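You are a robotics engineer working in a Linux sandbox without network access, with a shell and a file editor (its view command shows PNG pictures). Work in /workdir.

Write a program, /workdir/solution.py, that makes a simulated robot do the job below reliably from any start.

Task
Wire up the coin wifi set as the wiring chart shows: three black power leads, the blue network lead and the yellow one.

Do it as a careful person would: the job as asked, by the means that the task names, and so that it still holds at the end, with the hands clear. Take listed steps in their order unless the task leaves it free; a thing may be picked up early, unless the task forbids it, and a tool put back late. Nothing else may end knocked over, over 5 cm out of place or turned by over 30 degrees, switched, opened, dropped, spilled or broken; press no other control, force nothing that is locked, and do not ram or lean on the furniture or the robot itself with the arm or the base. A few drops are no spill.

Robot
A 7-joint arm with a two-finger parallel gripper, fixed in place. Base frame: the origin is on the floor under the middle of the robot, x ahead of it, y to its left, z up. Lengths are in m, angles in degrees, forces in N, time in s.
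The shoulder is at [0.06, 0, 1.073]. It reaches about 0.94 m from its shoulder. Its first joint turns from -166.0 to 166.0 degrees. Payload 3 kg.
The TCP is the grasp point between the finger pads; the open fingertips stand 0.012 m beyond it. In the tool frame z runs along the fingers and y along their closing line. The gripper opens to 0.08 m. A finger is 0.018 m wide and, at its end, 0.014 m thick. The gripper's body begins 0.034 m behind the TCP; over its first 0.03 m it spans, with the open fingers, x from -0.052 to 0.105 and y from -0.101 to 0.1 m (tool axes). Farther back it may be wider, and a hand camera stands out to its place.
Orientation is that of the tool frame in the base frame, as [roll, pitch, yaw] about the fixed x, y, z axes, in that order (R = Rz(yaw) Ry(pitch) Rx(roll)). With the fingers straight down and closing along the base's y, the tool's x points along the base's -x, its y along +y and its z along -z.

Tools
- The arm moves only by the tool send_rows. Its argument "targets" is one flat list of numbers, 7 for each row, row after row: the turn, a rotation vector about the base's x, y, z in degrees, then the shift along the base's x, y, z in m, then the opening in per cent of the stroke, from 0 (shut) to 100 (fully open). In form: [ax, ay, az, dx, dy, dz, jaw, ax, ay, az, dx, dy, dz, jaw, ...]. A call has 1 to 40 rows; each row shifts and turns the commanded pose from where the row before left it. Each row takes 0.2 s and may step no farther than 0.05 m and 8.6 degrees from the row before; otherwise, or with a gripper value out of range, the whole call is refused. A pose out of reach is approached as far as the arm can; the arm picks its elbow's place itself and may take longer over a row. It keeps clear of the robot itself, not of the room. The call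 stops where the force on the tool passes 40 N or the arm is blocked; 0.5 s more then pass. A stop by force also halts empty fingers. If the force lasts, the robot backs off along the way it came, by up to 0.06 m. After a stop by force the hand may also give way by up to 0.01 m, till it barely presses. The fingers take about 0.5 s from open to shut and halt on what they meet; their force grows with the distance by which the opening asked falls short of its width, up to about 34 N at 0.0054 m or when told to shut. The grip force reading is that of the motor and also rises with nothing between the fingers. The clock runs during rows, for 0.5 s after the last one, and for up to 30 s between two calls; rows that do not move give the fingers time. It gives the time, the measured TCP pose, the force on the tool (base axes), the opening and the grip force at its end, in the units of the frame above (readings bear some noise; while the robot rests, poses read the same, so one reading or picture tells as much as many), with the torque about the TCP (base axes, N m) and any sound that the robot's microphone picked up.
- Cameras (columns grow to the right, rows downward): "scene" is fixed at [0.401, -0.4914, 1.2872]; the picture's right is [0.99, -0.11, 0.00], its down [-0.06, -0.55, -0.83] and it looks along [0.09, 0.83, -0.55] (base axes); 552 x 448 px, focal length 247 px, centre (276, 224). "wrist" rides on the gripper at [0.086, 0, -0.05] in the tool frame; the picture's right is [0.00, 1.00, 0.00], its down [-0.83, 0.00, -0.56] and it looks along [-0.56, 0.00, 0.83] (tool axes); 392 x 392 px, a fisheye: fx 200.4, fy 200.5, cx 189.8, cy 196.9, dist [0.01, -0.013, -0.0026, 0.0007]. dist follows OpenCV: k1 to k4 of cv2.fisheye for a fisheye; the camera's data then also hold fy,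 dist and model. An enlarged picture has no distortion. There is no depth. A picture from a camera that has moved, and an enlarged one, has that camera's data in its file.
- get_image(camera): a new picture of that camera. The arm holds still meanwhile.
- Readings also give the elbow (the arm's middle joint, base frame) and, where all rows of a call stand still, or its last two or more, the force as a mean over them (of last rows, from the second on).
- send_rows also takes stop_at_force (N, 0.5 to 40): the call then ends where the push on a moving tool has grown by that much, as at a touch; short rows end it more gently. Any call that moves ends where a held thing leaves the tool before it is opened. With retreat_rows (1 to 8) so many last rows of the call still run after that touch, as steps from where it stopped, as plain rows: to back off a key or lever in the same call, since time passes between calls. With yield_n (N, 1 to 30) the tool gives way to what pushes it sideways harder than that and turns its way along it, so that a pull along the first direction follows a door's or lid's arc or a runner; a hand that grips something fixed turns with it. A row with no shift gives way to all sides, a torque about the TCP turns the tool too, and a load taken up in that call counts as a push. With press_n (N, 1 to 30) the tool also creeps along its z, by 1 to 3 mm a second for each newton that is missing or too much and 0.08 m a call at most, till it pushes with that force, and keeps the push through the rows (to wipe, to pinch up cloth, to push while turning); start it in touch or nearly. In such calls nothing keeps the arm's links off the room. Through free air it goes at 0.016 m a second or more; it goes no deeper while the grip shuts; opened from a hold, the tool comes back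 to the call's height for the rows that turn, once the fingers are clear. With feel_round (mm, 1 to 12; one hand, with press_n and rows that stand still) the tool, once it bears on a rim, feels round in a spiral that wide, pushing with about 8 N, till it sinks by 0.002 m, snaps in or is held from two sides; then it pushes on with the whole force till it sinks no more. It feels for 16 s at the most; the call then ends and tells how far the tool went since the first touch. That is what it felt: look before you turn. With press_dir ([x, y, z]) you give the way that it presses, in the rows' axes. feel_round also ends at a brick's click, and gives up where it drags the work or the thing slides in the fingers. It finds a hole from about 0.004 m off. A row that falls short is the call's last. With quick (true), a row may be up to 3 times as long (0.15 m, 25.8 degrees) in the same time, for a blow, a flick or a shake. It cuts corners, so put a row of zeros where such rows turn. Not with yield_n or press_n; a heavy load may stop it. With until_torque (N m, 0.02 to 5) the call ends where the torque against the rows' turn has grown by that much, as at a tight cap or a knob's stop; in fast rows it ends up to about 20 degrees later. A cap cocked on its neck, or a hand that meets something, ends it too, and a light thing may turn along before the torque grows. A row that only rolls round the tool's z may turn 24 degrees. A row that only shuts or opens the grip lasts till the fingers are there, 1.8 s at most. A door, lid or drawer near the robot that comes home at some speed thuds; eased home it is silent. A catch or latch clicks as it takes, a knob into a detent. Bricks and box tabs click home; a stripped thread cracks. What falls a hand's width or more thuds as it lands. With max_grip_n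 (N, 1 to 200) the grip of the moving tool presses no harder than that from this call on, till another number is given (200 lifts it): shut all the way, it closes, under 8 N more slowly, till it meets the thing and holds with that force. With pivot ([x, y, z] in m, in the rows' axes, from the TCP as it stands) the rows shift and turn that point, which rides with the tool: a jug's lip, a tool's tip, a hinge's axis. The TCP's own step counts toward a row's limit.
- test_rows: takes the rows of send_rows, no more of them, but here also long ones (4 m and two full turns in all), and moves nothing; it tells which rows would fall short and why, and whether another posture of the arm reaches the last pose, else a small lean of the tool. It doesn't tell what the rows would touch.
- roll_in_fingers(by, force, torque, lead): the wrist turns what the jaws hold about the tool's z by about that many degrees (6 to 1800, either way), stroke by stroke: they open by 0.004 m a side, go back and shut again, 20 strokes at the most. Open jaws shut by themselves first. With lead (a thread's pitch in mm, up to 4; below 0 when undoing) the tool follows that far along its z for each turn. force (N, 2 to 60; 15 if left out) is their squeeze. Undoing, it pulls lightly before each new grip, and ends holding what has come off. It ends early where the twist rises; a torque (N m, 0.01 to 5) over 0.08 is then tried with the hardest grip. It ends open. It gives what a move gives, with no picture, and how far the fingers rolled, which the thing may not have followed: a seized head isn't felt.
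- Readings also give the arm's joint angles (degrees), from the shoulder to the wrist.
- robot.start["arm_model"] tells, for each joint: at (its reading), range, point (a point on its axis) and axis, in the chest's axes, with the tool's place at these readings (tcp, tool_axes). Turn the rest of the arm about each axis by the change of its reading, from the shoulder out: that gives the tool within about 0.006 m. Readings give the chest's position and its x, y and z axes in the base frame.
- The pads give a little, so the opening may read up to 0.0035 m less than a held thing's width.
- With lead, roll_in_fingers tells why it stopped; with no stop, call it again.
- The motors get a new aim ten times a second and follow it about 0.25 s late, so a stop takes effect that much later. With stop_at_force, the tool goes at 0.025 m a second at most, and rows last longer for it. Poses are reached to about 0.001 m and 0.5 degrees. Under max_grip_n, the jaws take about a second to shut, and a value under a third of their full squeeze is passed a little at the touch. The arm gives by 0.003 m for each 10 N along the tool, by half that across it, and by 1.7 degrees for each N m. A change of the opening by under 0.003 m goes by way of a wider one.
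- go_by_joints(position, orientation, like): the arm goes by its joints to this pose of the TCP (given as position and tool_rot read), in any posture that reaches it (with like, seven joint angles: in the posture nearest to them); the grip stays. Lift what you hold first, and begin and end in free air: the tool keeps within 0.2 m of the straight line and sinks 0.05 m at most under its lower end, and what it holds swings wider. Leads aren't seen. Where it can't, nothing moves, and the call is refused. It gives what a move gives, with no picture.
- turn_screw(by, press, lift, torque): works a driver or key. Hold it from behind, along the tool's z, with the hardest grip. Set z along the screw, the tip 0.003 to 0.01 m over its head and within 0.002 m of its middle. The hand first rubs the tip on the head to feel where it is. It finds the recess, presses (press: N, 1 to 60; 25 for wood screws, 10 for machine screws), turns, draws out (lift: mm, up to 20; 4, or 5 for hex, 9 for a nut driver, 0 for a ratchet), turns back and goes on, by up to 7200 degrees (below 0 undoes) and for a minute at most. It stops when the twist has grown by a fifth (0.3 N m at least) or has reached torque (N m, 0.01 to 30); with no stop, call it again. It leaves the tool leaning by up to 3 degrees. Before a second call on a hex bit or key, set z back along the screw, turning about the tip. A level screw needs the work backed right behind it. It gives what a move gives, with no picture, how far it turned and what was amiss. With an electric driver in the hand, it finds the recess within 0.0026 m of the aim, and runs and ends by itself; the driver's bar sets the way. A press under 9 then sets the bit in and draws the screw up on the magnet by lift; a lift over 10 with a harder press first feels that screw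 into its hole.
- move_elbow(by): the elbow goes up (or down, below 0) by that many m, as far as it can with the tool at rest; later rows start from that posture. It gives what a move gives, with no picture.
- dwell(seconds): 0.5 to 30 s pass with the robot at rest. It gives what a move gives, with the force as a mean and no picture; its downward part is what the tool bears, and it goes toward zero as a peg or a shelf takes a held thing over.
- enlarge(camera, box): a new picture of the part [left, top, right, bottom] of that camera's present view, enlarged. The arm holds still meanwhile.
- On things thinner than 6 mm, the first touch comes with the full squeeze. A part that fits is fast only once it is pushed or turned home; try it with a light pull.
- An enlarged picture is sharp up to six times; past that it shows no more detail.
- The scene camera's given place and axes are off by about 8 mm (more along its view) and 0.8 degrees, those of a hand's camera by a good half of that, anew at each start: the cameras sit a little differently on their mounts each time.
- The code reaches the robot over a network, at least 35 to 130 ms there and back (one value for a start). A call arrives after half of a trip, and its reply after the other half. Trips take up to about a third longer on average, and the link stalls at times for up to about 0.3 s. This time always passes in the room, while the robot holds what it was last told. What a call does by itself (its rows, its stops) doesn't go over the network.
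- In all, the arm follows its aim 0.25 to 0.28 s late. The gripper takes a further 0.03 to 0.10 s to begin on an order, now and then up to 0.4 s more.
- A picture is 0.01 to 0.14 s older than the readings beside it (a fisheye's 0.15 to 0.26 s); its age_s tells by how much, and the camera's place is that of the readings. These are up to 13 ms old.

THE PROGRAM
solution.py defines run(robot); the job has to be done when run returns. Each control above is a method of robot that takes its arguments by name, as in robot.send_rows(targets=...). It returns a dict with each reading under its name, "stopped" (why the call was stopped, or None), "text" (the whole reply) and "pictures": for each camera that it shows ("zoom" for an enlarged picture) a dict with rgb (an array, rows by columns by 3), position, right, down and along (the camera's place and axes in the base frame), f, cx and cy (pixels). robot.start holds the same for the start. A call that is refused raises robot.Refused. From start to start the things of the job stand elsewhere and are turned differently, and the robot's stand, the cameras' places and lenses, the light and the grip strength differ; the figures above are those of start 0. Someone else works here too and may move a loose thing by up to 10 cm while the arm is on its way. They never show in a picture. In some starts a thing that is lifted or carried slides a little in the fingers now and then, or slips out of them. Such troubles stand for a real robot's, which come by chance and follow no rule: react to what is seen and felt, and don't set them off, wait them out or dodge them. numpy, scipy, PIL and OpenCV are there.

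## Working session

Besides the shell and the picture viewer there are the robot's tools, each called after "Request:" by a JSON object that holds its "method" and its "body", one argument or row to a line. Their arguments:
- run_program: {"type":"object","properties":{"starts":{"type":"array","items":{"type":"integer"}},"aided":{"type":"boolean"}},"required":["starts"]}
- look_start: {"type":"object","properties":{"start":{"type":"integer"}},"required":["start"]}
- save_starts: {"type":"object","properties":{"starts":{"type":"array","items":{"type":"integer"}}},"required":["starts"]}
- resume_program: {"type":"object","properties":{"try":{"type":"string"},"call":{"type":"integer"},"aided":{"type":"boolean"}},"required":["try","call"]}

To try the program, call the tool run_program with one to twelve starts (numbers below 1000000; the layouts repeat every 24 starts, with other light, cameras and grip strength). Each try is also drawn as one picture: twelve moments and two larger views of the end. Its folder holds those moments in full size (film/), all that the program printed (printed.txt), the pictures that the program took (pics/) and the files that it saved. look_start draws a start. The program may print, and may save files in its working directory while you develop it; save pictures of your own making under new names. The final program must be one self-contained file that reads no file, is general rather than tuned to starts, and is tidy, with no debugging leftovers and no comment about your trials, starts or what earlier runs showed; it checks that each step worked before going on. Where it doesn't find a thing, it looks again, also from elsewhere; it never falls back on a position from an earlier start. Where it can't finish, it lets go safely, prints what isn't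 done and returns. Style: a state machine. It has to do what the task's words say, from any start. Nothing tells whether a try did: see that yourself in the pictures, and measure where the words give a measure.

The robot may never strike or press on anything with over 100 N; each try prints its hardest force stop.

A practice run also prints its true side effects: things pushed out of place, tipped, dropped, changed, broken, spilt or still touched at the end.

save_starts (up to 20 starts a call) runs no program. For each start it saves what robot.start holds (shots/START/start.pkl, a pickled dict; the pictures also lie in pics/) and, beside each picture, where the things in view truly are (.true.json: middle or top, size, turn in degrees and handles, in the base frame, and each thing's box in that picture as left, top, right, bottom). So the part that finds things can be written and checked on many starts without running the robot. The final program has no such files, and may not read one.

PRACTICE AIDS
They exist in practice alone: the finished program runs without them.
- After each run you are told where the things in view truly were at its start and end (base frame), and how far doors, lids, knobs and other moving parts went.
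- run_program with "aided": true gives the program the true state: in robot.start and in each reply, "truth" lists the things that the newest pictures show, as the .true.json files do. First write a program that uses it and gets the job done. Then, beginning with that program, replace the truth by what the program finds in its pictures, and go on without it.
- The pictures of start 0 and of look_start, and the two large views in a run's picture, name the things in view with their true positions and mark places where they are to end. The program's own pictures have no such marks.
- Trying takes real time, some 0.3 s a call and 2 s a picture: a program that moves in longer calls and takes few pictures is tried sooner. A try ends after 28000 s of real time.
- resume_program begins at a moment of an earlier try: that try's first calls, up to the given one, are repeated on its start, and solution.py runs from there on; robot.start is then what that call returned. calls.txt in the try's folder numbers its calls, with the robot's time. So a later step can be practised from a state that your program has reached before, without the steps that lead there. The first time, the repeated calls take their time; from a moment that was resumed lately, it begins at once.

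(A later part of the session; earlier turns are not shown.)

View /workdir/v/a.png

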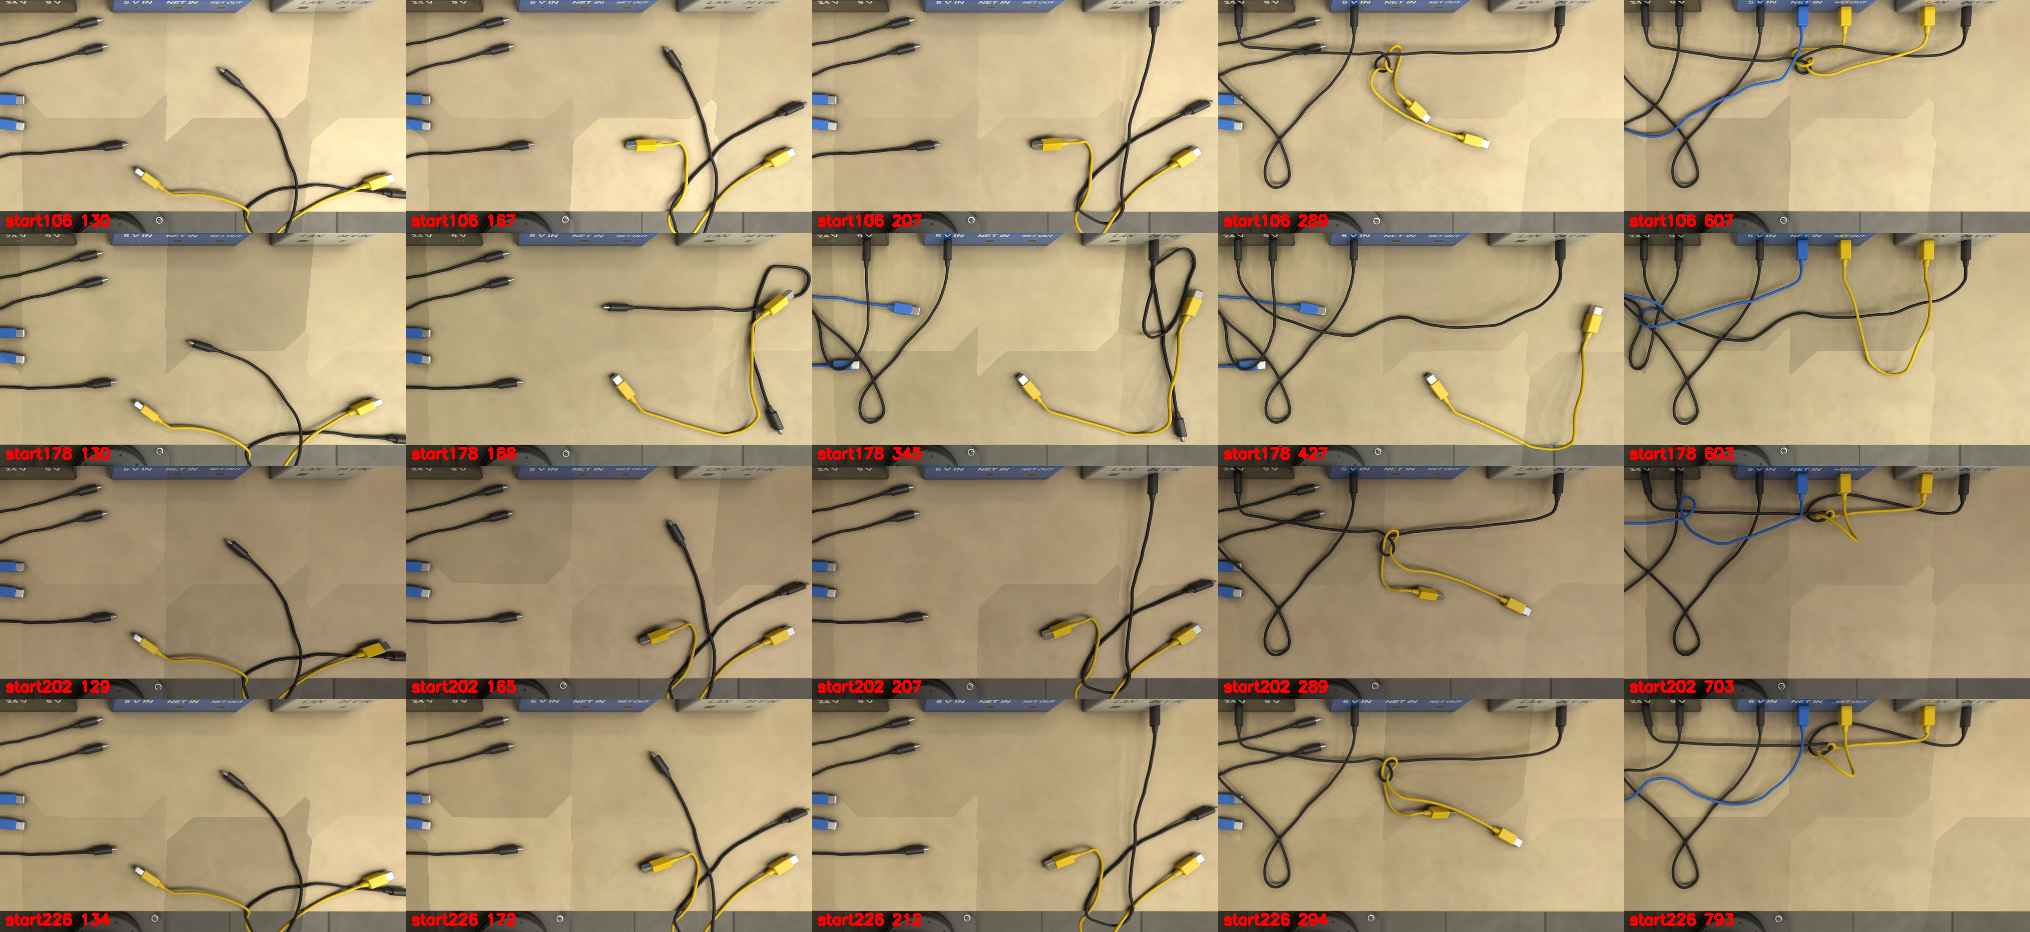

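```bash
cd /workdir; wc -l src/*.py; cat dev/build.sh; cat src/h_job.py
```

```text
  120 src/a_base.py
   68 src/b_coarse.py
  130 src/c_arm.py
  111 src/d_sockets.py
  208 src/e_sheet.py
  150 src/f_cables.py
  256 src/g_plan.py
  681 src/h_job.py
 1724 total
#!/bin/bash
cd /workdir; cat src/*.py "$@" > solution.py; python3 -m py_compile solution.py


# ---------------------------------------------------------------- the job

# The wiring chart: the two sockets of each lead, by its colour.
CHART = {"black": [("hub 24 V", "aerial 24 V"), ("hub 9 V", "modem 9 V"), ("hub 5 V", "timer 5 V")],
         "blue": [("modem LAN", "timer NET IN")], "yellow": [("timer NET OUT", "aerial LAN")]}
TRIES = 36                  # for each lead
HOME = -0.0135              # a plug's middle when it is fully in
CARRY_Z = 0.06
TRAIL = 0.075               # a hoisted lead lies straight once it is trailed this much farther than its cable is long
AHEAD = np.array([1.0, 0.0, 0.0])
LEANS = [(0, 0), (5, 0), (9, 0), (13, 0), (14, 8), (16, 12), (20, 14)]      # pitch and roll of the hand at ever farther sockets
DROOP = {"power": 20, "net": 14}                # how far a plug that won't go in is likely to point down
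SEATED_GRIP = np.array([0.004, 0, -0.007])      # from the TCP to the middle of a plug that is gripped in its socket

# Camera place and hand pitch for a look over the whole table.
LOOKOUTS = [((-0.15, 0.12, 0.45), -26), ((-0.21, 0.19, 0.45), -19), ((-0.19, 0.05, 0.45), -21)]

# Camera place, hand angles and devices for the pictures that fix the row and the camera's mount.
SURVEY = [((-0.20, 0.33, 0.17), (0, 15, 0), ("modem", "hub")), ((-0.15, 0.28, 0.19), (40, -15, 0), ("modem",)),
          ((-0.15, 0.28, 0.17), (-45, 0, 10), ("hub",)), ((-0.17, 0.10, 0.12), (0, 20, -15), ("hub", "timer")),
          ((-0.17, -0.06, 0.22), (30, -15, 0), ("timer",)), ((-0.17, -0.10, 0.15), (-25, 10, 15), ("timer", "aerial"))]


def seated(colour, socket):
    return Plug(colour, socket_place(socket) + HOME * AHEAD, 0, 1.0)


def other_end(socket):
    return next(b if a == socket else a for wires in CHART.values() for a, b in wires if socket in (a, b))


def shut_in(plug, socket):
    """Whether a plug in the socket would hang over this one."""
    return plug.p[0] > -0.1 and abs(plug.p[1] - SOCKETS[socket][1]) < 0.035


def peril(plug):
    """From 0 to 2: how surely a plug and its half of the lead would slide over the table's edge if left alone."""
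    return ramp(fold([plug])[0], TABLE_EDGE + 0.01, TABLE_EDGE - 0.01) * (1 + ramp(plug.p[0], TABLE_EDGE + 0.1, TABLE_EDGE + 0.02))


class Step:
    """One thing to do with a lead: the state that begins it, the plug, its mate and where the plug is to go."""

    def __init__(self, cost, state, plug, mate, grasp, socket=None):
        self.cost, self.state, self.plug, self.mate, self.grasp, self.socket = cost, state, plug, mate, grasp, socket
        self.fold = fold([plug])            # what the cable swings about
        self.askew = False                  # whether a network plug turned out not to lie flat
        self.droop = 0                      # how far the plug's tip is taken to point down in the fingers
        self.line = None                    # the course of a lead that is pinched
        self.landing = None                 # where the mate is to lie if the lead is hoisted
        self.shunned = np.zeros((0, 2))     # places that the plug has to keep away from


class Job:
    """A state machine: each state is a method that returns the next one, or None at the end."""

    def __init__(self, robot):
        self.arm, self.pairing = Arm(robot), Pairing()
        self.plugged, self.loose = {}, []           # plugs by their socket, and those on the table
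        self.doubtful, self.felt = [], []           # sockets to be checked by touch, and those that were
        self.depths = {}                            # how deep the plugs showed in their sockets once they were home
        self.failures, self.pinches = [], []        # plugs that could not be taken, and spots that were pinched
        self.unplugged, self.straightened = [], set()       # sockets that were emptied again, and leads just pulled straight
        self.tries = {wire: 0 for wires in CHART.values() for wire in wires}
        self.idle_looks = self.uncoverings = 0
        self.sheet = self.step = self.held = None

    # ------------------------------------------------ helpers

    def room(self):
        return Room(self.plugged.values())

    def plugs(self):
        return [*self.plugged.values(), *self.loose]

    def pairs(self, colour):
        """The two plugs of each lead of a colour; None stands for one that isn't seen."""
        if colour == "black":
            return self.pairing.pairs()
        return [([plug for plug in self.plugs() if plug.colour == colour] + [None, None])[:2]]

    def mate(self, plug):
        return next((a if b is plug else b for a, b in self.pairs(plug.colour) if plug in (a, b)), None)

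    def empty(self, wire):
        return [socket for socket in wire if socket not in self.plugged]

    def pose_at(self, socket, held=SEATED_GRIP):
        """The hand's place and angles with a plug in the socket: upright, or leaning towards the shoulder to reach it."""
        p = socket_place(socket) + HOME * AHEAD
        side = np.sign(p[1] - self.arm.frame.local(SHOULDER)[1]) * (SOCKETS[socket][0] == "power")
        for pitch, roll in LEANS:
            angles = np.array([0, pitch, side * roll], float)
            if self.arm.reaches(p - SEATED_GRIP, angles):
                break
        return p - turn(AHEAD, angles[2]) @ held, angles

    def pitch_at(self, socket):
        return self.pose_at(socket)[1][1]

    def has_crept(self, socket):
        """Whether a pull on its cable has drawn a plug out a little since it was pushed home."""
        depth = depth_in_socket(self.sheet, self.plugged[socket])
        self.depths[socket] = min(max(self.depths.get(socket, depth), depth), 0)
        return depth < self.depths[socket] - 0.0014

    def has_failed(self, plug):
        """How often a plug could not be taken from where it lies."""
        return sum(old.offset(plug) < 0.01 for old in self.failures)

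    def plan_grasp(self, plug, pitch=0.0):
        grasp = plan_grasp(self.sheet, relief(self.sheet, plug, self.plugs()), self.room(), self.arm, plug, pitch)
        if grasp:
            grasp.cost += REMEDY_COST * self.has_failed(plug)
        return grasp

    def grasps(self, plugs, limit):
        """The grasps of those plugs that have one which costs less than the limit."""
        return {plug: grasp for plug in plugs for grasp in [self.plan_grasp(plug)] if grasp and grasp.cost < limit}

    def plan_pinch(self, plug, mate):
        """A step that moves a plug by its cable, pinched as near to the plug as the fingers have room; or None."""
        line, heights = course(self.sheet, plug, mate, self.plugs()), relief(self.sheet, plug, self.plugs())
        colour, room, best = (plug or mate).colour, self.room(), None
        spots = range(int((PLUG_LENGTH + 0.018) / STRIDE), min(len(line) - 4, int(0.75 * CABLE_LENGTH[colour] / STRIDE)))
        for opening, k in itertools.product(PINCHES if self.idle_looks else [min(PINCHES)], spots):
            cost = 15 * (k * STRIDE - PLUG_LENGTH) + 3 * sum(np.linalg.norm(line[k] - old) < 0.02 for old in self.pinches)
            if not best or PINCH_COST[KIND[colour]] + PINCHES[opening] + cost < best.grasp.cost:
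                yaw = bearing(line[k - 3] - line[k + 3])
                grasp = pinch_at(self.sheet, heights, room, self.arm, colour, line[k], yaw, opening)
                if grasp:
                    grasp.cost += cost
                    best = Step(0.9, self.pinch, plug or Plug(colour, np.r_[line[8], PLUG_Z], 0), mate, grasp)
                    best.line = line
        return best

    def plan_landing(self, step, plug, pivot, radius, margin=0.06, reach=0.72, taut=False):
        """Where a plug is best laid down in this step, out of the way of the leads that come before its own."""
        shunned = [step.shunned]
        for colour in itertools.takewhile(plug.colour.__ne__, CHART):
            for a, b in filter(self.empty, CHART[colour]):
                shunned += [np.linspace(stub(a), stub(b), 20) - [out, 0] for out in (0.02, 0.06, 0.1)]
        tethers = [(self.arm.frame.local(SHOULDER), 0, reach)]
        if taut:
            tethers.append((pivot, radius - 0.005, radius + 0.005))
        elif step.mate in self.plugged.values():
            tethers.append((step.mate.p, 0, CABLE_LENGTH[plug.colour] - 0.02))
        others = [p for p in self.loose if p is not step.plug and (p is not step.mate or plug is step.plug)]
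        heights = relief(self.sheet, step.plug, self.plugs())
        return plan_landing(self.sheet, heights, plug, pivot, radius, margin, tethers, others, np.vstack(shunned))

    def plan_hoist(self, step):
        """The step, made to lift the whole lead by its plug and lay it out afresh."""
        length, near = CABLE_LENGTH[step.plug.colour], Plug(step.plug.colour, np.r_[stub(other_end(step.socket)), PLUG_Z], 0)
        pivot, margin = stub(step.socket) - [0.06, 0], 0.12 if near.kind == "power" else 0.08
        step.landing = self.plan_landing(step, near, pivot, 0.82 * length, margin, min(1.15 - length, 0.72))
        step.cost = 0.1 * (step.grasp.cost - step.landing.score)
        return step

    def plan_unplug(self, plug, mate):
        socket = next(name for name, inside in self.plugged.items() if inside is plug)
        grasp = Grasp(7 + 3 * self.unplugged.count(socket), *self.pose_at(socket), 2 * HALF_WIDTH[plug.kind] + 0.01)
        return Step(0, self.unplug, plug, mate, grasp, socket)

    def travel(self, p, angles, height=0.085, arch=0.0, step=0.035, **options):
        arm = self.arm
        angles = np.r_[arm.wrist_yaw(p, angles[0]), angles[1:]]
        for _ in range(3):
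            stops = self.room().route((arm.p, arm.angles), (p, angles), arm.opening, height, arch)
            if arm.send(arm.rows(stops, step), **options) or arm.stopped:
                break
            arm.move(np.r_[min(arm.p[0], -0.1), arm.p[1], max(arm.p[2], 0.13)], (arm.angles[0], 0, 0), stop_at_force=5)
            if arm.p[2] > 0.08:
                arm.relax()
        return not arm.stopped and np.linalg.norm(arm.p - p) < 0.01

    def carry_to(self, p, yaw, **options):
        """Take what is held there in an arch, so that its cable swings over the other leads."""
        angles, arch = (yaw, self.step.grasp.angles[1], 0), 0.2 * CABLE_LENGTH[self.step.plug.colour]
        return self.travel(p, angles, CARRY_Z, arch, 0.02, **options)

    def point_camera(self, place, angles):
        self.travel(np.array(place) - hand_axes(*angles) @ CAMERA, angles)
        if self.arm.p[2] > 0.3:
            self.arm.relax()
        return self.arm.look()

    def close_up(self, grasp):
        """A sheet of the table round a grasp, seen from just above it."""
        arm, room, angles = self.arm, self.room(), np.array([grasp.angles[0], 0, 0])
        arm.opening = grasp.opening
        for ahead in (0.045, 0.02, 0.0):
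            p = np.r_[(grasp.p + ahead * heading(angles[0]))[:2], 0.085]
            if room.lowest(p, angles, arm.opening) < 0.07:
                break
        self.travel(p, angles)
        view = arm.zoom(arm.look(), np.r_[grasp.p[:2], PLUG_Z] + block(-0.05, 0.05, 0.05, 0) @ turn(UP, angles[0]).T)
        return Sheet([view], arm.frame, grasp.p[:2] - 0.07, grasp.p[:2] + 0.07, 0.0004)

    def come_down(self, grasp):
        """Lower the open fingers into a grasp; False if something is in the way."""
        arm, above = self.arm, grasp.p + 0.014 * UP
        arm.opening, angles = grasp.opening, np.r_[arm.wrist_yaw(above, grasp.angles[0]), grasp.angles[1:]]
        if not (self.travel(above + 0.012 * UP, angles, height=0.07) and arm.settle(above, angles)):
            return False
        if abs(arm.angles - angles).max() > 3:
            return False
        if arm.move(grasp.p, angles, step=0.0012, stop_at_force=3) and np.linalg.norm(grasp.p - arm.p) > 0.0006:
            arm.move(grasp.p, angles, stop_at_force=3)
        reached = arm.p[2] < grasp.top
        if reached and (arm.stopped or arm.force[2] > 2):
            arm.move(arm.p + 0.0007 * UP)
        return reached

    def shut_on_plug(self):
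        """Shut lightly, and squeeze only if the plug alone is between the fingers."""
        arm, step = self.arm, self.step
        arm.grip(0, 8)
        widest = 0.0132 if step.plug.kind == "power" else 0.0162 if step.grasp.cost > 1 else 0.019
        if 0.009 < arm.gap < widest:
            arm.grip(0)
        step.askew = step.plug.kind == "net" and not 0.0126 < arm.gap < 0.0158
        return 0.009 < arm.gap < widest

    def shed(self, end):
        """Tip the held plug's tail (1) or its tip (-1) down, so that a cable that lies across it slides off."""
        arm, sign = self.arm, -end if self.step.grasp.backwards else end
        p = np.r_[min(arm.p[0], -0.1), arm.p[1], 0.12]
        if self.travel(p, (np.clip(arm.angles[0], *(arm.wrist_middle(p) + np.array([-130, 130]))), 0, 0), CARRY_Z, step=0.015):
            for pitch in (55, 40, 25):
                tipped, level = (arm.angles[0], sign * pitch, 0), (arm.angles[0], 0, 0)
                room = arm.reaches(p, tipped) and self.room().lowest(p, tipped, arm.gap) < p[2] - 0.01
                if room and arm.can_follow([(p, tipped), (p, level)]):
                    arm.move(p, tipped)
                    arm.rest(1.0)
                    arm.move(p, level)
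                    break

    def holding(self):
        return self.arm.gap > 0.007

    def let_go(self, opening):
        """Open so far, rise clear of the devices and open fully, so that nothing rides along."""
        arm = self.arm
        arm.grip(opening)
        arm.move(np.r_[arm.p[:2], max(arm.p[2], 0.075)], step=0.012)
        arm.grip(STROKE)

    # ------------------------------------------------ finding things

    def find_devices(self):
        arm = self.arm
        views = [View(picture) for picture in arm.reply["pictures"].values()]
        arm.move(np.r_[arm.p[:2], 1.1])
        for way in (45, 0, -45, 20, 80, None):
            row, misfit = find_row(views)
            if misfit < 0.7:
                arm.move(row.world([-0.2, 0.1, 0.35]), (row.yaw, 0, 0))
                row, misfit = find_row([arm.look()])
                if misfit < 0.45:
                    arm.work_in(row)
                    return self.survey
            if way is not None:
                arm.move(0.4 * heading(way) + 1.15 * UP, (way, 15, 0))
                views = [arm.look()]
        print("The coin wifi set was not found.")
        return self.finish

    def survey(self):
        arm, sightings = self.arm, []
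        for nearer in (0.0, 0.02, -0.02):
            for place, angles, devices in SURVEY:
                wide = self.point_camera(place + nearer * UP, angles)
< truncated lines 289-406 >
...             step = Step(cost, self.make_way, plug, mate, grasp, socket)
                stuck = not mate or mate in grasps and mate.p[0] > -0.1 and (
                    not grasps[mate] or grasps[mate].cost > 8 or shut_in(mate, socket))
                steps.append(self.plan_hoist(step) if stuck else step)
        return steps

    def harm(self, plug, mate, socket):
        """How much plugging this in would cover or drag the plugs that are still loose."""
        leg = Leg([p for p in (plug, mate) if p in self.loose], socket)
        legs, cost = [leg], 0.0
        if mate in self.loose:
            legs.append(Leg([plug, mate], other_end(socket)))
            cost += 1.5 * leg.covers(mate) + 15 * leg.pull + 0.5 * (leg.swing(plug) > leg.swing(mate))
            cost += 5 * (mate.p[0] - plug.p[0]) + 4 * max(peril(mate) - max(peril(plug), 1.4), 0)
        for leg, p in itertools.product(legs, (p for p in self.loose if p not in (plug, mate))):
            cost += 1.5 * leg.covers(p) + 0.5 * leg.covers(p, 0.27) if p.colour == plug.colour else 0.4 * leg.covers(p)
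        return cost

    def make_way(self):
        """First lay a plug of another lead aside, if the next step would leave that lead with no end to take it by."""
        step = self.step
        for colour in CHART:
            for pair in self.pairs(colour):
                ends = sorted((plug for plug in pair if plug in self.loose), key=lambda plug: plug.p[0])
                if step.plug in pair or not any(shut_in(plug, step.socket) for plug in ends):
                    continue
                grasps = self.grasps(ends, 8)
                if grasps and all(shut_in(plug, step.socket) for plug in grasps):
                    plug = min(grasps, key=lambda plug: grasps[plug].cost)
                    self.step = Step(0, None, plug, self.mate(plug), grasps[plug])
                    self.step.shunned = Leg([step.plug], step.socket).line
                    return self.approach
        return self.approach

    # ------------------------------------------------ bringing a plug into the open

    def pinch(self):
        """Look at the cable from close by, and pinch it lightly."""
        arm, step = self.arm, self.step
        self.pinches.append(step.grasp.p[:2])
        sheet, flip = self.close_up(step.grasp), 180 * step.grasp.backwards
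        xy, yaw = fit_cable(sheet, step.plug.colour, step.grasp.p[:2], step.grasp.angles[0] - flip)
        grasp = pinch_at(sheet, relief(sheet, None, []), self.room(), arm, step.plug.colour, xy, yaw, step.grasp.opening)
        if not grasp:
            return self.choose
        step.grasp = grasp
        for _ in range(3 if self.come_down(grasp) else 0):
            arm.grip(0.002)
            if 0.0024 < arm.gap < 0.36 * grasp.opening:
                return self.shift
            arm.grip(grasp.opening)
        self.let_go(grasp.opening + 0.002)
        return self.scan

    def shift(self):
        """Draw the plug out backwards and up, and lay it on a free place."""
        arm, step, line = self.arm, self.step, self.step.line
        k = np.linalg.norm(line - arm.p[:2], axis=1).argmin()
        ahead, pivot, yaw = k * STRIDE - PLUG_LENGTH / 2, line[:k + 60][-1], arm.angles[0] - 180 * step.grasp.backwards
        laid = self.plan_landing(step, step.plug, pivot, ahead + np.linalg.norm(line[k] - pivot))
        angles, end = (laid.yaw + 180 * step.grasp.backwards, 0, 0), laid.p - ahead * heading(laid.yaw) + 0.011 * UP
        top = np.r_[(laid.p - min(ahead, 0.05) * heading(laid.yaw))[:2], 0.04 + 0.9 * min(ahead, 0.3)]
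        if step.mate in self.plugged.values():
            held, leash = step.mate.rear(), CABLE_LENGTH[step.plug.colour] - ahead - 0.02
            top, end = (held + (p - held) * min(leash / np.linalg.norm(p - held), 1) for p in (top, end))
        back = arm.p - 0.035 * heading(yaw) + 0.035 * UP
        back[0] = min(back[0], max(arm.p[0], -0.11))
        done = (arm.move(back, step=0.005, stop_at_force=5) and self.travel(top, angles, top[2], step=0.01, stop_at_force=5)
                and self.room().free([(arm.p, arm.angles), (end, arm.angles)], arm.opening)
                and arm.move(end, step=0.01, stop_at_force=4))
        if not done:
            arm.move(np.r_[arm.p[:2], max(0.02, self.room().lowest(arm.p, arm.angles, 0.02))], step=0.01, stop_at_force=4)
        self.pairing.moved(step.plug, laid if done else None)
        self.let_go(arm.gap + 0.012)
        return self.scan

    # ------------------------------------------------ moving a plug by its body

    def approach(self):
        """Look at the plug again from close by, and plan its grasp from that."""
        step, plug = self.step, self.step.plug
        sheet = self.close_up(step.grasp)
        seen = fit_plug(sheet, plug, 0.011, 12)
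        if seen.score < 0.3 or seen.offset(plug) > 0.013:
            self.failures.append(plug)
            return self.scan
        others = [Plug(p.colour, p.p + seen.p - plug.p, p.yaw) for p in self.plugs() if p is not plug]
        grasp = plan_grasp(sheet, relief(sheet, seen, [seen, *others]), self.room(), self.arm, seen, step.grasp.angles[1])
        if not grasp or grasp.cost > max(step.grasp.cost + 3, REMEDY_COST):
            self.failures.append(plug)
            return self.choose
        plug.p, plug.yaw, step.grasp = seen.p, seen.yaw, grasp
        return self.take

    def take(self):
        arm, step, plug = self.arm, self.step, self.step.plug
        self.pairing.moved(plug, plug)
        if not (self.come_down(step.grasp) and self.shut_on_plug()):
            return self.give_up
        ready = step.socket and not step.grasp.backwards
        if ready and step.askew:
            if step.mate in self.plugged.values():
                self.straightened ^= {plug.colour}
                if plug.colour not in self.straightened:
                    self.let_go(step.grasp.opening)
                    self.step = self.plan_hoist(self.plan_unplug(step.mate, plug))
                    return self.unplug
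            elif not self.has_failed(plug):
                return self.give_up
        self.held = np.array([(plug.p - arm.p) @ heading(plug.yaw), 0, (plug.p[2] - arm.p[2]) / heading(arm.angles[2])[0]])
        arm.move(np.r_[arm.p[:2], 0.035], step=0.006)
        heights = relief(self.sheet, plug, self.plugs())
        for end, stretch in ((-1, (0.006, 0.036)), (1, (-0.09, -0.012))):
            if lies_across(self.sheet, heights, plug, *stretch):
                self.shed(end)
        if not self.holding():
            return self.give_up
        if ready and step.askew:
            return self.straighten if step.mate in self.plugged.values() else self.hoist
        if ready and step.grasp.angles[1] >= self.pitch_at(step.socket):
            return self.hoist if step.landing else self.carry
        return self.hoist if step.landing and not (step.socket or step.grasp.backwards) else self.lay_down

    def give_up(self):
        """Leave the plug where it lies, and think the less of that grasp."""
        self.failures.append(self.step.plug)
        self.let_go(self.step.grasp.opening)
        return self.scan

    def unplug(self):
        """Draw a plug out of its socket, since that is the wrong one or since its mate can't be reached."""
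        arm, step, self.held = self.arm, self.step, SEATED_GRIP
        socket = self.plan_unplug(step.plug, step.mate).socket
        self.unplugged.append(socket)
        if not (self.come_down(step.grasp) and self.shut_on_plug() and arm.move(np.r_[-0.05, arm.p[1:]], step=0.002)):
            self.let_go(step.grasp.opening)
            return self.scan
        del self.plugged[socket]
        arm.heard = arm.heard.replace("pop", "", 1)
        return self.hoist if step.landing else self.lay_down

    def hoist(self):
        """Lift the plug until its whole lead hangs free, and trail that out so that the mate lies flat on a free place."""
        arm, step, length = self.arm, self.step, CABLE_LENGTH[self.step.plug.colour]
        landing, height = step.landing or self.plan_hoist(step).landing, length + 0.06
        foot, end = np.array([-0.17, np.clip(arm.p[1], -0.2, 0.3), 0.14]), landing.p - 0.8 * length * heading(landing.yaw)
        end = np.array([min(end[0], -0.12), end[1], 0.55 * height])
        yaw = wrap(landing.yaw + 180)
        yaw -= 90 * np.sign(yaw) * step.askew
        if not (self.carry_to(foot, yaw) and arm.move(np.r_[foot[:2], height], stop_at_force=5) and self.holding()):
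            arm.move(foot, step=0.02)
            return self.lay_down
        arm.move(np.r_[(landing.p + 0.06 * heading(yaw))[:2], height], step=0.012)
        arm.rest(3.0)
        arm.move(end, step=0.012)
        self.pairing.moved(step.mate, landing)
        step.fold = (landing.p + end)[:2] / 2
        if step.askew or not self.holding():
            return self.lay_down
        return self.carry if step.socket else self.lay_aside

    def lay_aside(self):
        """Trail the hoisted lead on until it lies straight on its strip of the table."""
        landing, span = self.step.landing, CABLE_LENGTH[self.step.plug.colour] + TRAIL
        end = landing.p - span * heading(landing.yaw) + 0.03 * UP
        return self.put_down if self.arm.move(end, step=0.008, stop_at_force=5) else self.lay_down

    def straighten(self):
        """Pull the lead straight from its plugged end, so that its own twist rolls the plug flat once it is let go."""
        arm, step, length = self.arm, self.step, CABLE_LENGTH[self.step.plug.colour] + 0.02
        step.fold = step.mate.rear()[:2]
        yaw = self.plan_landing(step, step.plug, step.fold, length, margin=0.05, taut=True).yaw
        slack, taut = (np.r_[step.fold, 0.05] + (length - less) * heading(yaw) for less in (0.1, 0.03))
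        if not (self.carry_to(slack, yaw, stop_at_force=6) and arm.move(taut, step=0.005, stop_at_force=3)):
            return self.lay_down
        arm.press(heading(yaw), 2.5, 35)
        arm.move(np.r_[(arm.p - 0.008 * heading(yaw))[:2], 0.026], step=0.003, stop_at_force=4)
        self.let_go(0.03)
        return self.scan

    def carry(self):
        arm, (before, angles) = self.arm, self.pose_at(self.step.socket, self.held + 0.02 * AHEAD)
        angles[1] = min(angles[1] + self.step.droop, 27)
        if self.carry_to(np.r_[-0.075, before[1], CARRY_Z], 0):
            if arm.move(before, angles, step=0.008) and arm.settle(before, angles) and self.holding():
                return self.insert
        return self.lay_down

    def insert(self):
        """Push the plug in, feeling for the hole if need be, until it snaps home."""
        arm, snaps = self.arm, self.arm.heard.count("snap")
        arm.move(arm.p + 0.027 * AHEAD, step=0.0015, stop_at_force=16)
        for spiral in (4, 7):
            if arm.heard.count("snap") == snaps and self.holding():
                arm.press(AHEAD, 18, 10, feel_round=spiral)
        return self.try_hold if arm.heard.count("snap") > snaps else self.withdraw

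    def try_hold(self):
        """A plug that is home stands a light pull."""
        arm, x = self.arm, self.arm.p[0]
        arm.press(-AHEAD, 3, 5)
        if arm.p[0] < x - 0.005 or not self.holding():
            return self.withdraw
        arm.move(arm.p + 0.008 * AHEAD, step=0.001, stop_at_force=14)
        return self.leave_in

    def withdraw(self):
        """Back off. A kink may have held the plug's tail up on the table, so it is tried once more with its tip raised."""
        self.arm.move(np.r_[-0.05, self.arm.p[1:]], step=0.005)
        if not self.holding():
            return self.leave_in
        if not self.step.droop:
            self.step.droop = DROOP[self.step.plug.kind]
            self.held = self.held + np.radians(self.step.droop) * np.array([0.0045, 0, 0.0115])
            return self.carry
        return self.lay_down

    def leave_in(self):
        """Leave the plug in its socket; one that has slipped from the fingers there is to be felt for."""
        step = self.step
        self.plugged[step.socket] = seated(step.plug.colour, step.socket)
        self.pairing.moved(step.plug, self.plugged[step.socket])
        self.depths.pop(step.socket, None)
        if not self.holding():
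            self.doubtful.append(step.socket)
        self.let_go(2 * HALF_WIDTH[step.plug.kind] + 0.008)
        return self.check_socket if self.doubtful else self.scan

    def lay_down(self):
        """Take the plug to a free place, from where it can be taken afresh."""
        step, plug = self.step, self.step.plug
        if self.holding():
            plug.p = np.r_[self.arm.p[:2], PLUG_Z]
            laid = self.plan_landing(step, plug, step.fold, np.linalg.norm(plug.p[:2] - step.fold))
            self.carry_to(laid.p + 0.03 * UP, laid.yaw + 180 * step.grasp.backwards)
        return self.put_down

    def put_down(self):
        arm, plug, flip = self.arm, self.step.plug, 180 * self.step.grasp.backwards
        if self.holding():
            arm.move(np.r_[arm.p[:2], PLUG_Z + 0.001 - self.held[2]], step=0.002, stop_at_force=3)
        self.pairing.moved(plug, Plug(plug.colour, np.r_[arm.p[:2], PLUG_Z], arm.angles[0] + flip) if self.holding() else None)
        self.let_go(0.024)
        return self.scan

    def check_socket(self):
        """Feel for a plug that may have been pulled out, and push it home if it is there."""
        arm, plug, self.held = self.arm, self.plugged[self.doubtful.pop()], SEATED_GRIP
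        step = self.step = self.plan_unplug(plug, self.mate(plug))
        self.felt.append(step.socket)
        del self.plugged[step.socket]
        reached = self.come_down(step.grasp)
        if reached and self.shut_on_plug():
            if step.socket not in self.depths:
                return self.insert
            arm.press(AHEAD, 18, 10, feel_round=4)
            return self.try_hold
        if not reached or self.holding():
            self.plugged[step.socket] = plug
        else:
            self.pairing.moved(plug, None)
        self.let_go(step.grasp.opening)
        return self.check_socket if self.doubtful else self.scan

    def break_off(self):
        """Put down whatever is held, and get clear of it."""
        arm = self.arm
        if arm.opening < 0.005:
            arm.move(np.r_[min(arm.p[0], -0.1), arm.p[1:]], step=0.005)
            arm.move(np.r_[arm.p[:2], 0.02], (arm.angles[0], 0, 0), stop_at_force=3)
        self.let_go(0.024)
        return self.finish

    def finish(self):
        for colour, wires in CHART.items():
            for a, b in filter(self.empty, wires):
                print(f"Not done: the {colour} lead from {a} to {b}.")


def run(robot):
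    job = Job(robot)
    state = job.find_devices
    while state:
        try:
            state = state()
        except robot.Refused as refusal:
            print("The robot refused a call:", refusal)
            state = job.finish if state == job.break_off else job.break_off
```

```bash
cd /workdir; sed -n 285,410p src/h_job.py
```

```text
                    return self.scan
        print("The sockets were not found.")
        return self.finish

    def scan(self):
        """Look over the whole table, from another place each time that a look has led to nothing."""
        arm, (place, pitch) = self.arm, LOOKOUTS[self.idle_looks % len(LOOKOUTS)]
        wide = self.point_camera(place, (0, pitch, 0))
        tiles = [arm.zoom(wide, [x, y, 0] + block(-0.11, 0.11, 0.116, 0))
                 for y in place[1] + 0.216 * np.arange(-2, 3) for x in (-0.225, -0.08)]
        self.sheet = Sheet(tiles, arm.frame, (TABLE_EDGE - 0.01, place[1] - 0.54), (0.005, place[1] + 0.54), 0.0006)
        pops, arm.heard = arm.heard.count("pop"), ""
        if pops:
            self.felt.clear()
        bare = [socket for socket, plug in self.plugged.items()
                if socket not in self.felt and fit_plug(self.sheet, plug, 0.006, 6).score < 0.05]
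        self.doubtful = [socket for socket in self.plugged
                         if self.has_crept(socket) and self.felt.count(socket) < 3 or socket in bare or pops > len(bare)]
        return self.check_socket if self.doubtful else self.sort_out

    def sort_out(self):
        """Find the loose plugs, and which of the black ones belong together."""
        self.loose = []
        for colour, wires in CHART.items():
            taken = [plug for plug in self.plugged.values() if plug.colour == colour]
            if len(taken) < 2 * len(wires):
                self.loose += find_plugs(self.sheet, colour, 2 * len(wires) - len(taken), taken)
        if any(map(self.empty, CHART["black"])):
            self.pairing.update(self.sheet, self.plugs())
            return self.uncover
        return self.choose

    # ------------------------------------------------ deciding

    def uncover(self):
        """The short yellow lead would be caught up in a black one that it lies on, so it is first laid aside."""
        pairs = [pair for pair in self.pairs("black") if all(plug in self.loose for plug in pair)]
        if self.uncoverings >= 2 or any(peril(plug) > 0.5 for pair in pairs for plug in pair):
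            return self.choose
        lines = (course(self.sheet, *pair, self.plugs()) for pair in pairs)
        if not any(self.sheet.at(self.sheet.ink["yellow"], line[None]).max() > 0.6 for line in lines):
            return self.choose
        grasps = self.grasps([plug for plug in self.loose if plug.colour == "yellow"], REMEDY_COST)
        if not grasps:
            return self.choose
        plug = min(grasps, key=lambda plug: grasps[plug].cost)
        self.step, self.uncoverings = Step(0, None, plug, self.mate(plug), grasps[plug]), self.uncoverings + 1
        self.step.landing = plan_strip(self.sheet, "yellow", CABLE_LENGTH["yellow"] + TRAIL)
        return self.approach

    def choose(self):
        """Go on with the first colour that is open; only if a second look brings no way to do so, turn to a later one."""
        colours = [c for c, wires in CHART.items() if any(self.empty(w) and self.tries[w] < TRIES for w in wires)]
        for colour in colours if self.idle_looks else colours[:1]:
            steps = [(step.cost - self.urgency(pair), step, wire)
                     for pair, wire in self.share_out(colour) for step in self.steps(pair, wire)]
            if steps:
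                _, self.step, wire = min(steps, key=lambda option: option[0])
                self.tries[wire], self.idle_looks = self.tries[wire] + 1, 0
                return self.step.state
        self.idle_looks += 1
        return self.scan if colours and self.idle_looks < len(LOOKOUTS) else self.finish

    def urgency(self, pair):
        """A lead that may slide off the table comes first; then one that is begun, so that leads don't get woven together."""
        return 5 * max((peril(plug) for plug in pair if plug in self.loose), default=0) + 3 * any(
            plug in self.plugged.values() for plug in pair)

    def share_out(self, colour):
        """Give each lead of a colour the two sockets that it reaches with the least dragging."""
        def misfit(pair, wire):
            inside = {socket for socket, plug in self.plugged.items() if plug in pair}
            ends = [plug for plug in pair if plug in self.loose]
            if inside or not ends:
                return 10 * len(inside - set(wire))
            near, far = sorted(Leg(ends, socket).pull for socket in wire)
            return 3 * near + far

        pairs = self.pairs(colour)
        return zip(pairs, min(itertools.permutations(CHART[colour]), key=lambda wires: sum(map(misfit, pairs, wires))))

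    def steps(self, pair, wire):
        """The ways to bring one lead on: to plug in one of its ends, or else to bring one into the open."""
        if self.tries[wire] >= TRIES:
            return []
        ends = [(plug, mate) for plug, mate in (pair, pair[::-1]) if plug in self.loose or mate and not plug and self.idle_looks]
        unplugs = [self.plan_unplug(plug, mate) for plug, mate in (pair, pair[::-1]) if plug in self.plugged.values()]
        for step in unplugs:
            if step.socket not in wire:
                step.cost, step.socket = -1, None
                return [step]
        if not (ends and self.empty(wire)):
            return []
        grasps = {plug: self.plan_grasp(plug) for plug, _ in ends if plug}
        limit = max(REMEDY_COST, min((grasp.cost for grasp in grasps.values() if grasp), default=np.inf))
        if limit > REMEDY_COST:
            remedies = [self.plan_pinch(*end) for end in ends] + unplugs
            remedies = [step for step in remedies if step and step.grasp.cost < limit]
            if remedies:
                step = min(remedies, key=lambda step: step.grasp.cost)
                return [self.plan_hoist(step) if step.socket else step]
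        steps = []
        for (plug, mate), socket in itertools.product(ends, self.empty(wire)):
            if grasps.get(plug) and grasps[plug].cost <= limit and (mate or self.idle_looks):
                pitch = self.pitch_at(socket)
                grasp = self.plan_grasp(plug, pitch) if pitch else None
                if not grasp or grasp.cost > limit + 1:
                    grasp = grasps[plug]
                cost = 0.15 * grasp.cost + 0.7 * (grasp.angles[1] < pitch) + self.harm(plug, mate, socket)
                step = Step(cost, self.make_way, plug, mate, grasp, socket)
                stuck = not mate or mate in grasps and mate.p[0] > -0.1 and (
                    not grasps[mate] or grasps[mate].cost > 8 or shut_in(mate, socket))
                steps.append(self.plan_hoist(step) if stuck else step)
        return steps

    def harm(self, plug, mate, socket):
        """How much plugging this in would cover or drag the plugs that are still loose."""
        leg = Leg([p for p in (plug, mate) if p in self.loose], socket)
        legs, cost = [leg], 0.0
        if mate in self.loose:
            legs.append(Leg([plug, mate], other_end(socket)))
            cost += 1.5 * leg.covers(mate) + 15 * leg.pull + 0.5 * (leg.swing(plug) > leg.swing(mate))
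            cost += 5 * (mate.p[0] - plug.p[0]) + 4 * max(peril(mate) - max(peril(plug), 1.4), 0)
        for leg, p in itertools.product(legs, (p for p in self.loose if p not in (plug, mate))):
            cost += 1.5 * leg.covers(p) + 0.5 * leg.covers(p, 0.27) if p.colour == plug.colour else 0.4 * leg.covers(p)
        return cost
```

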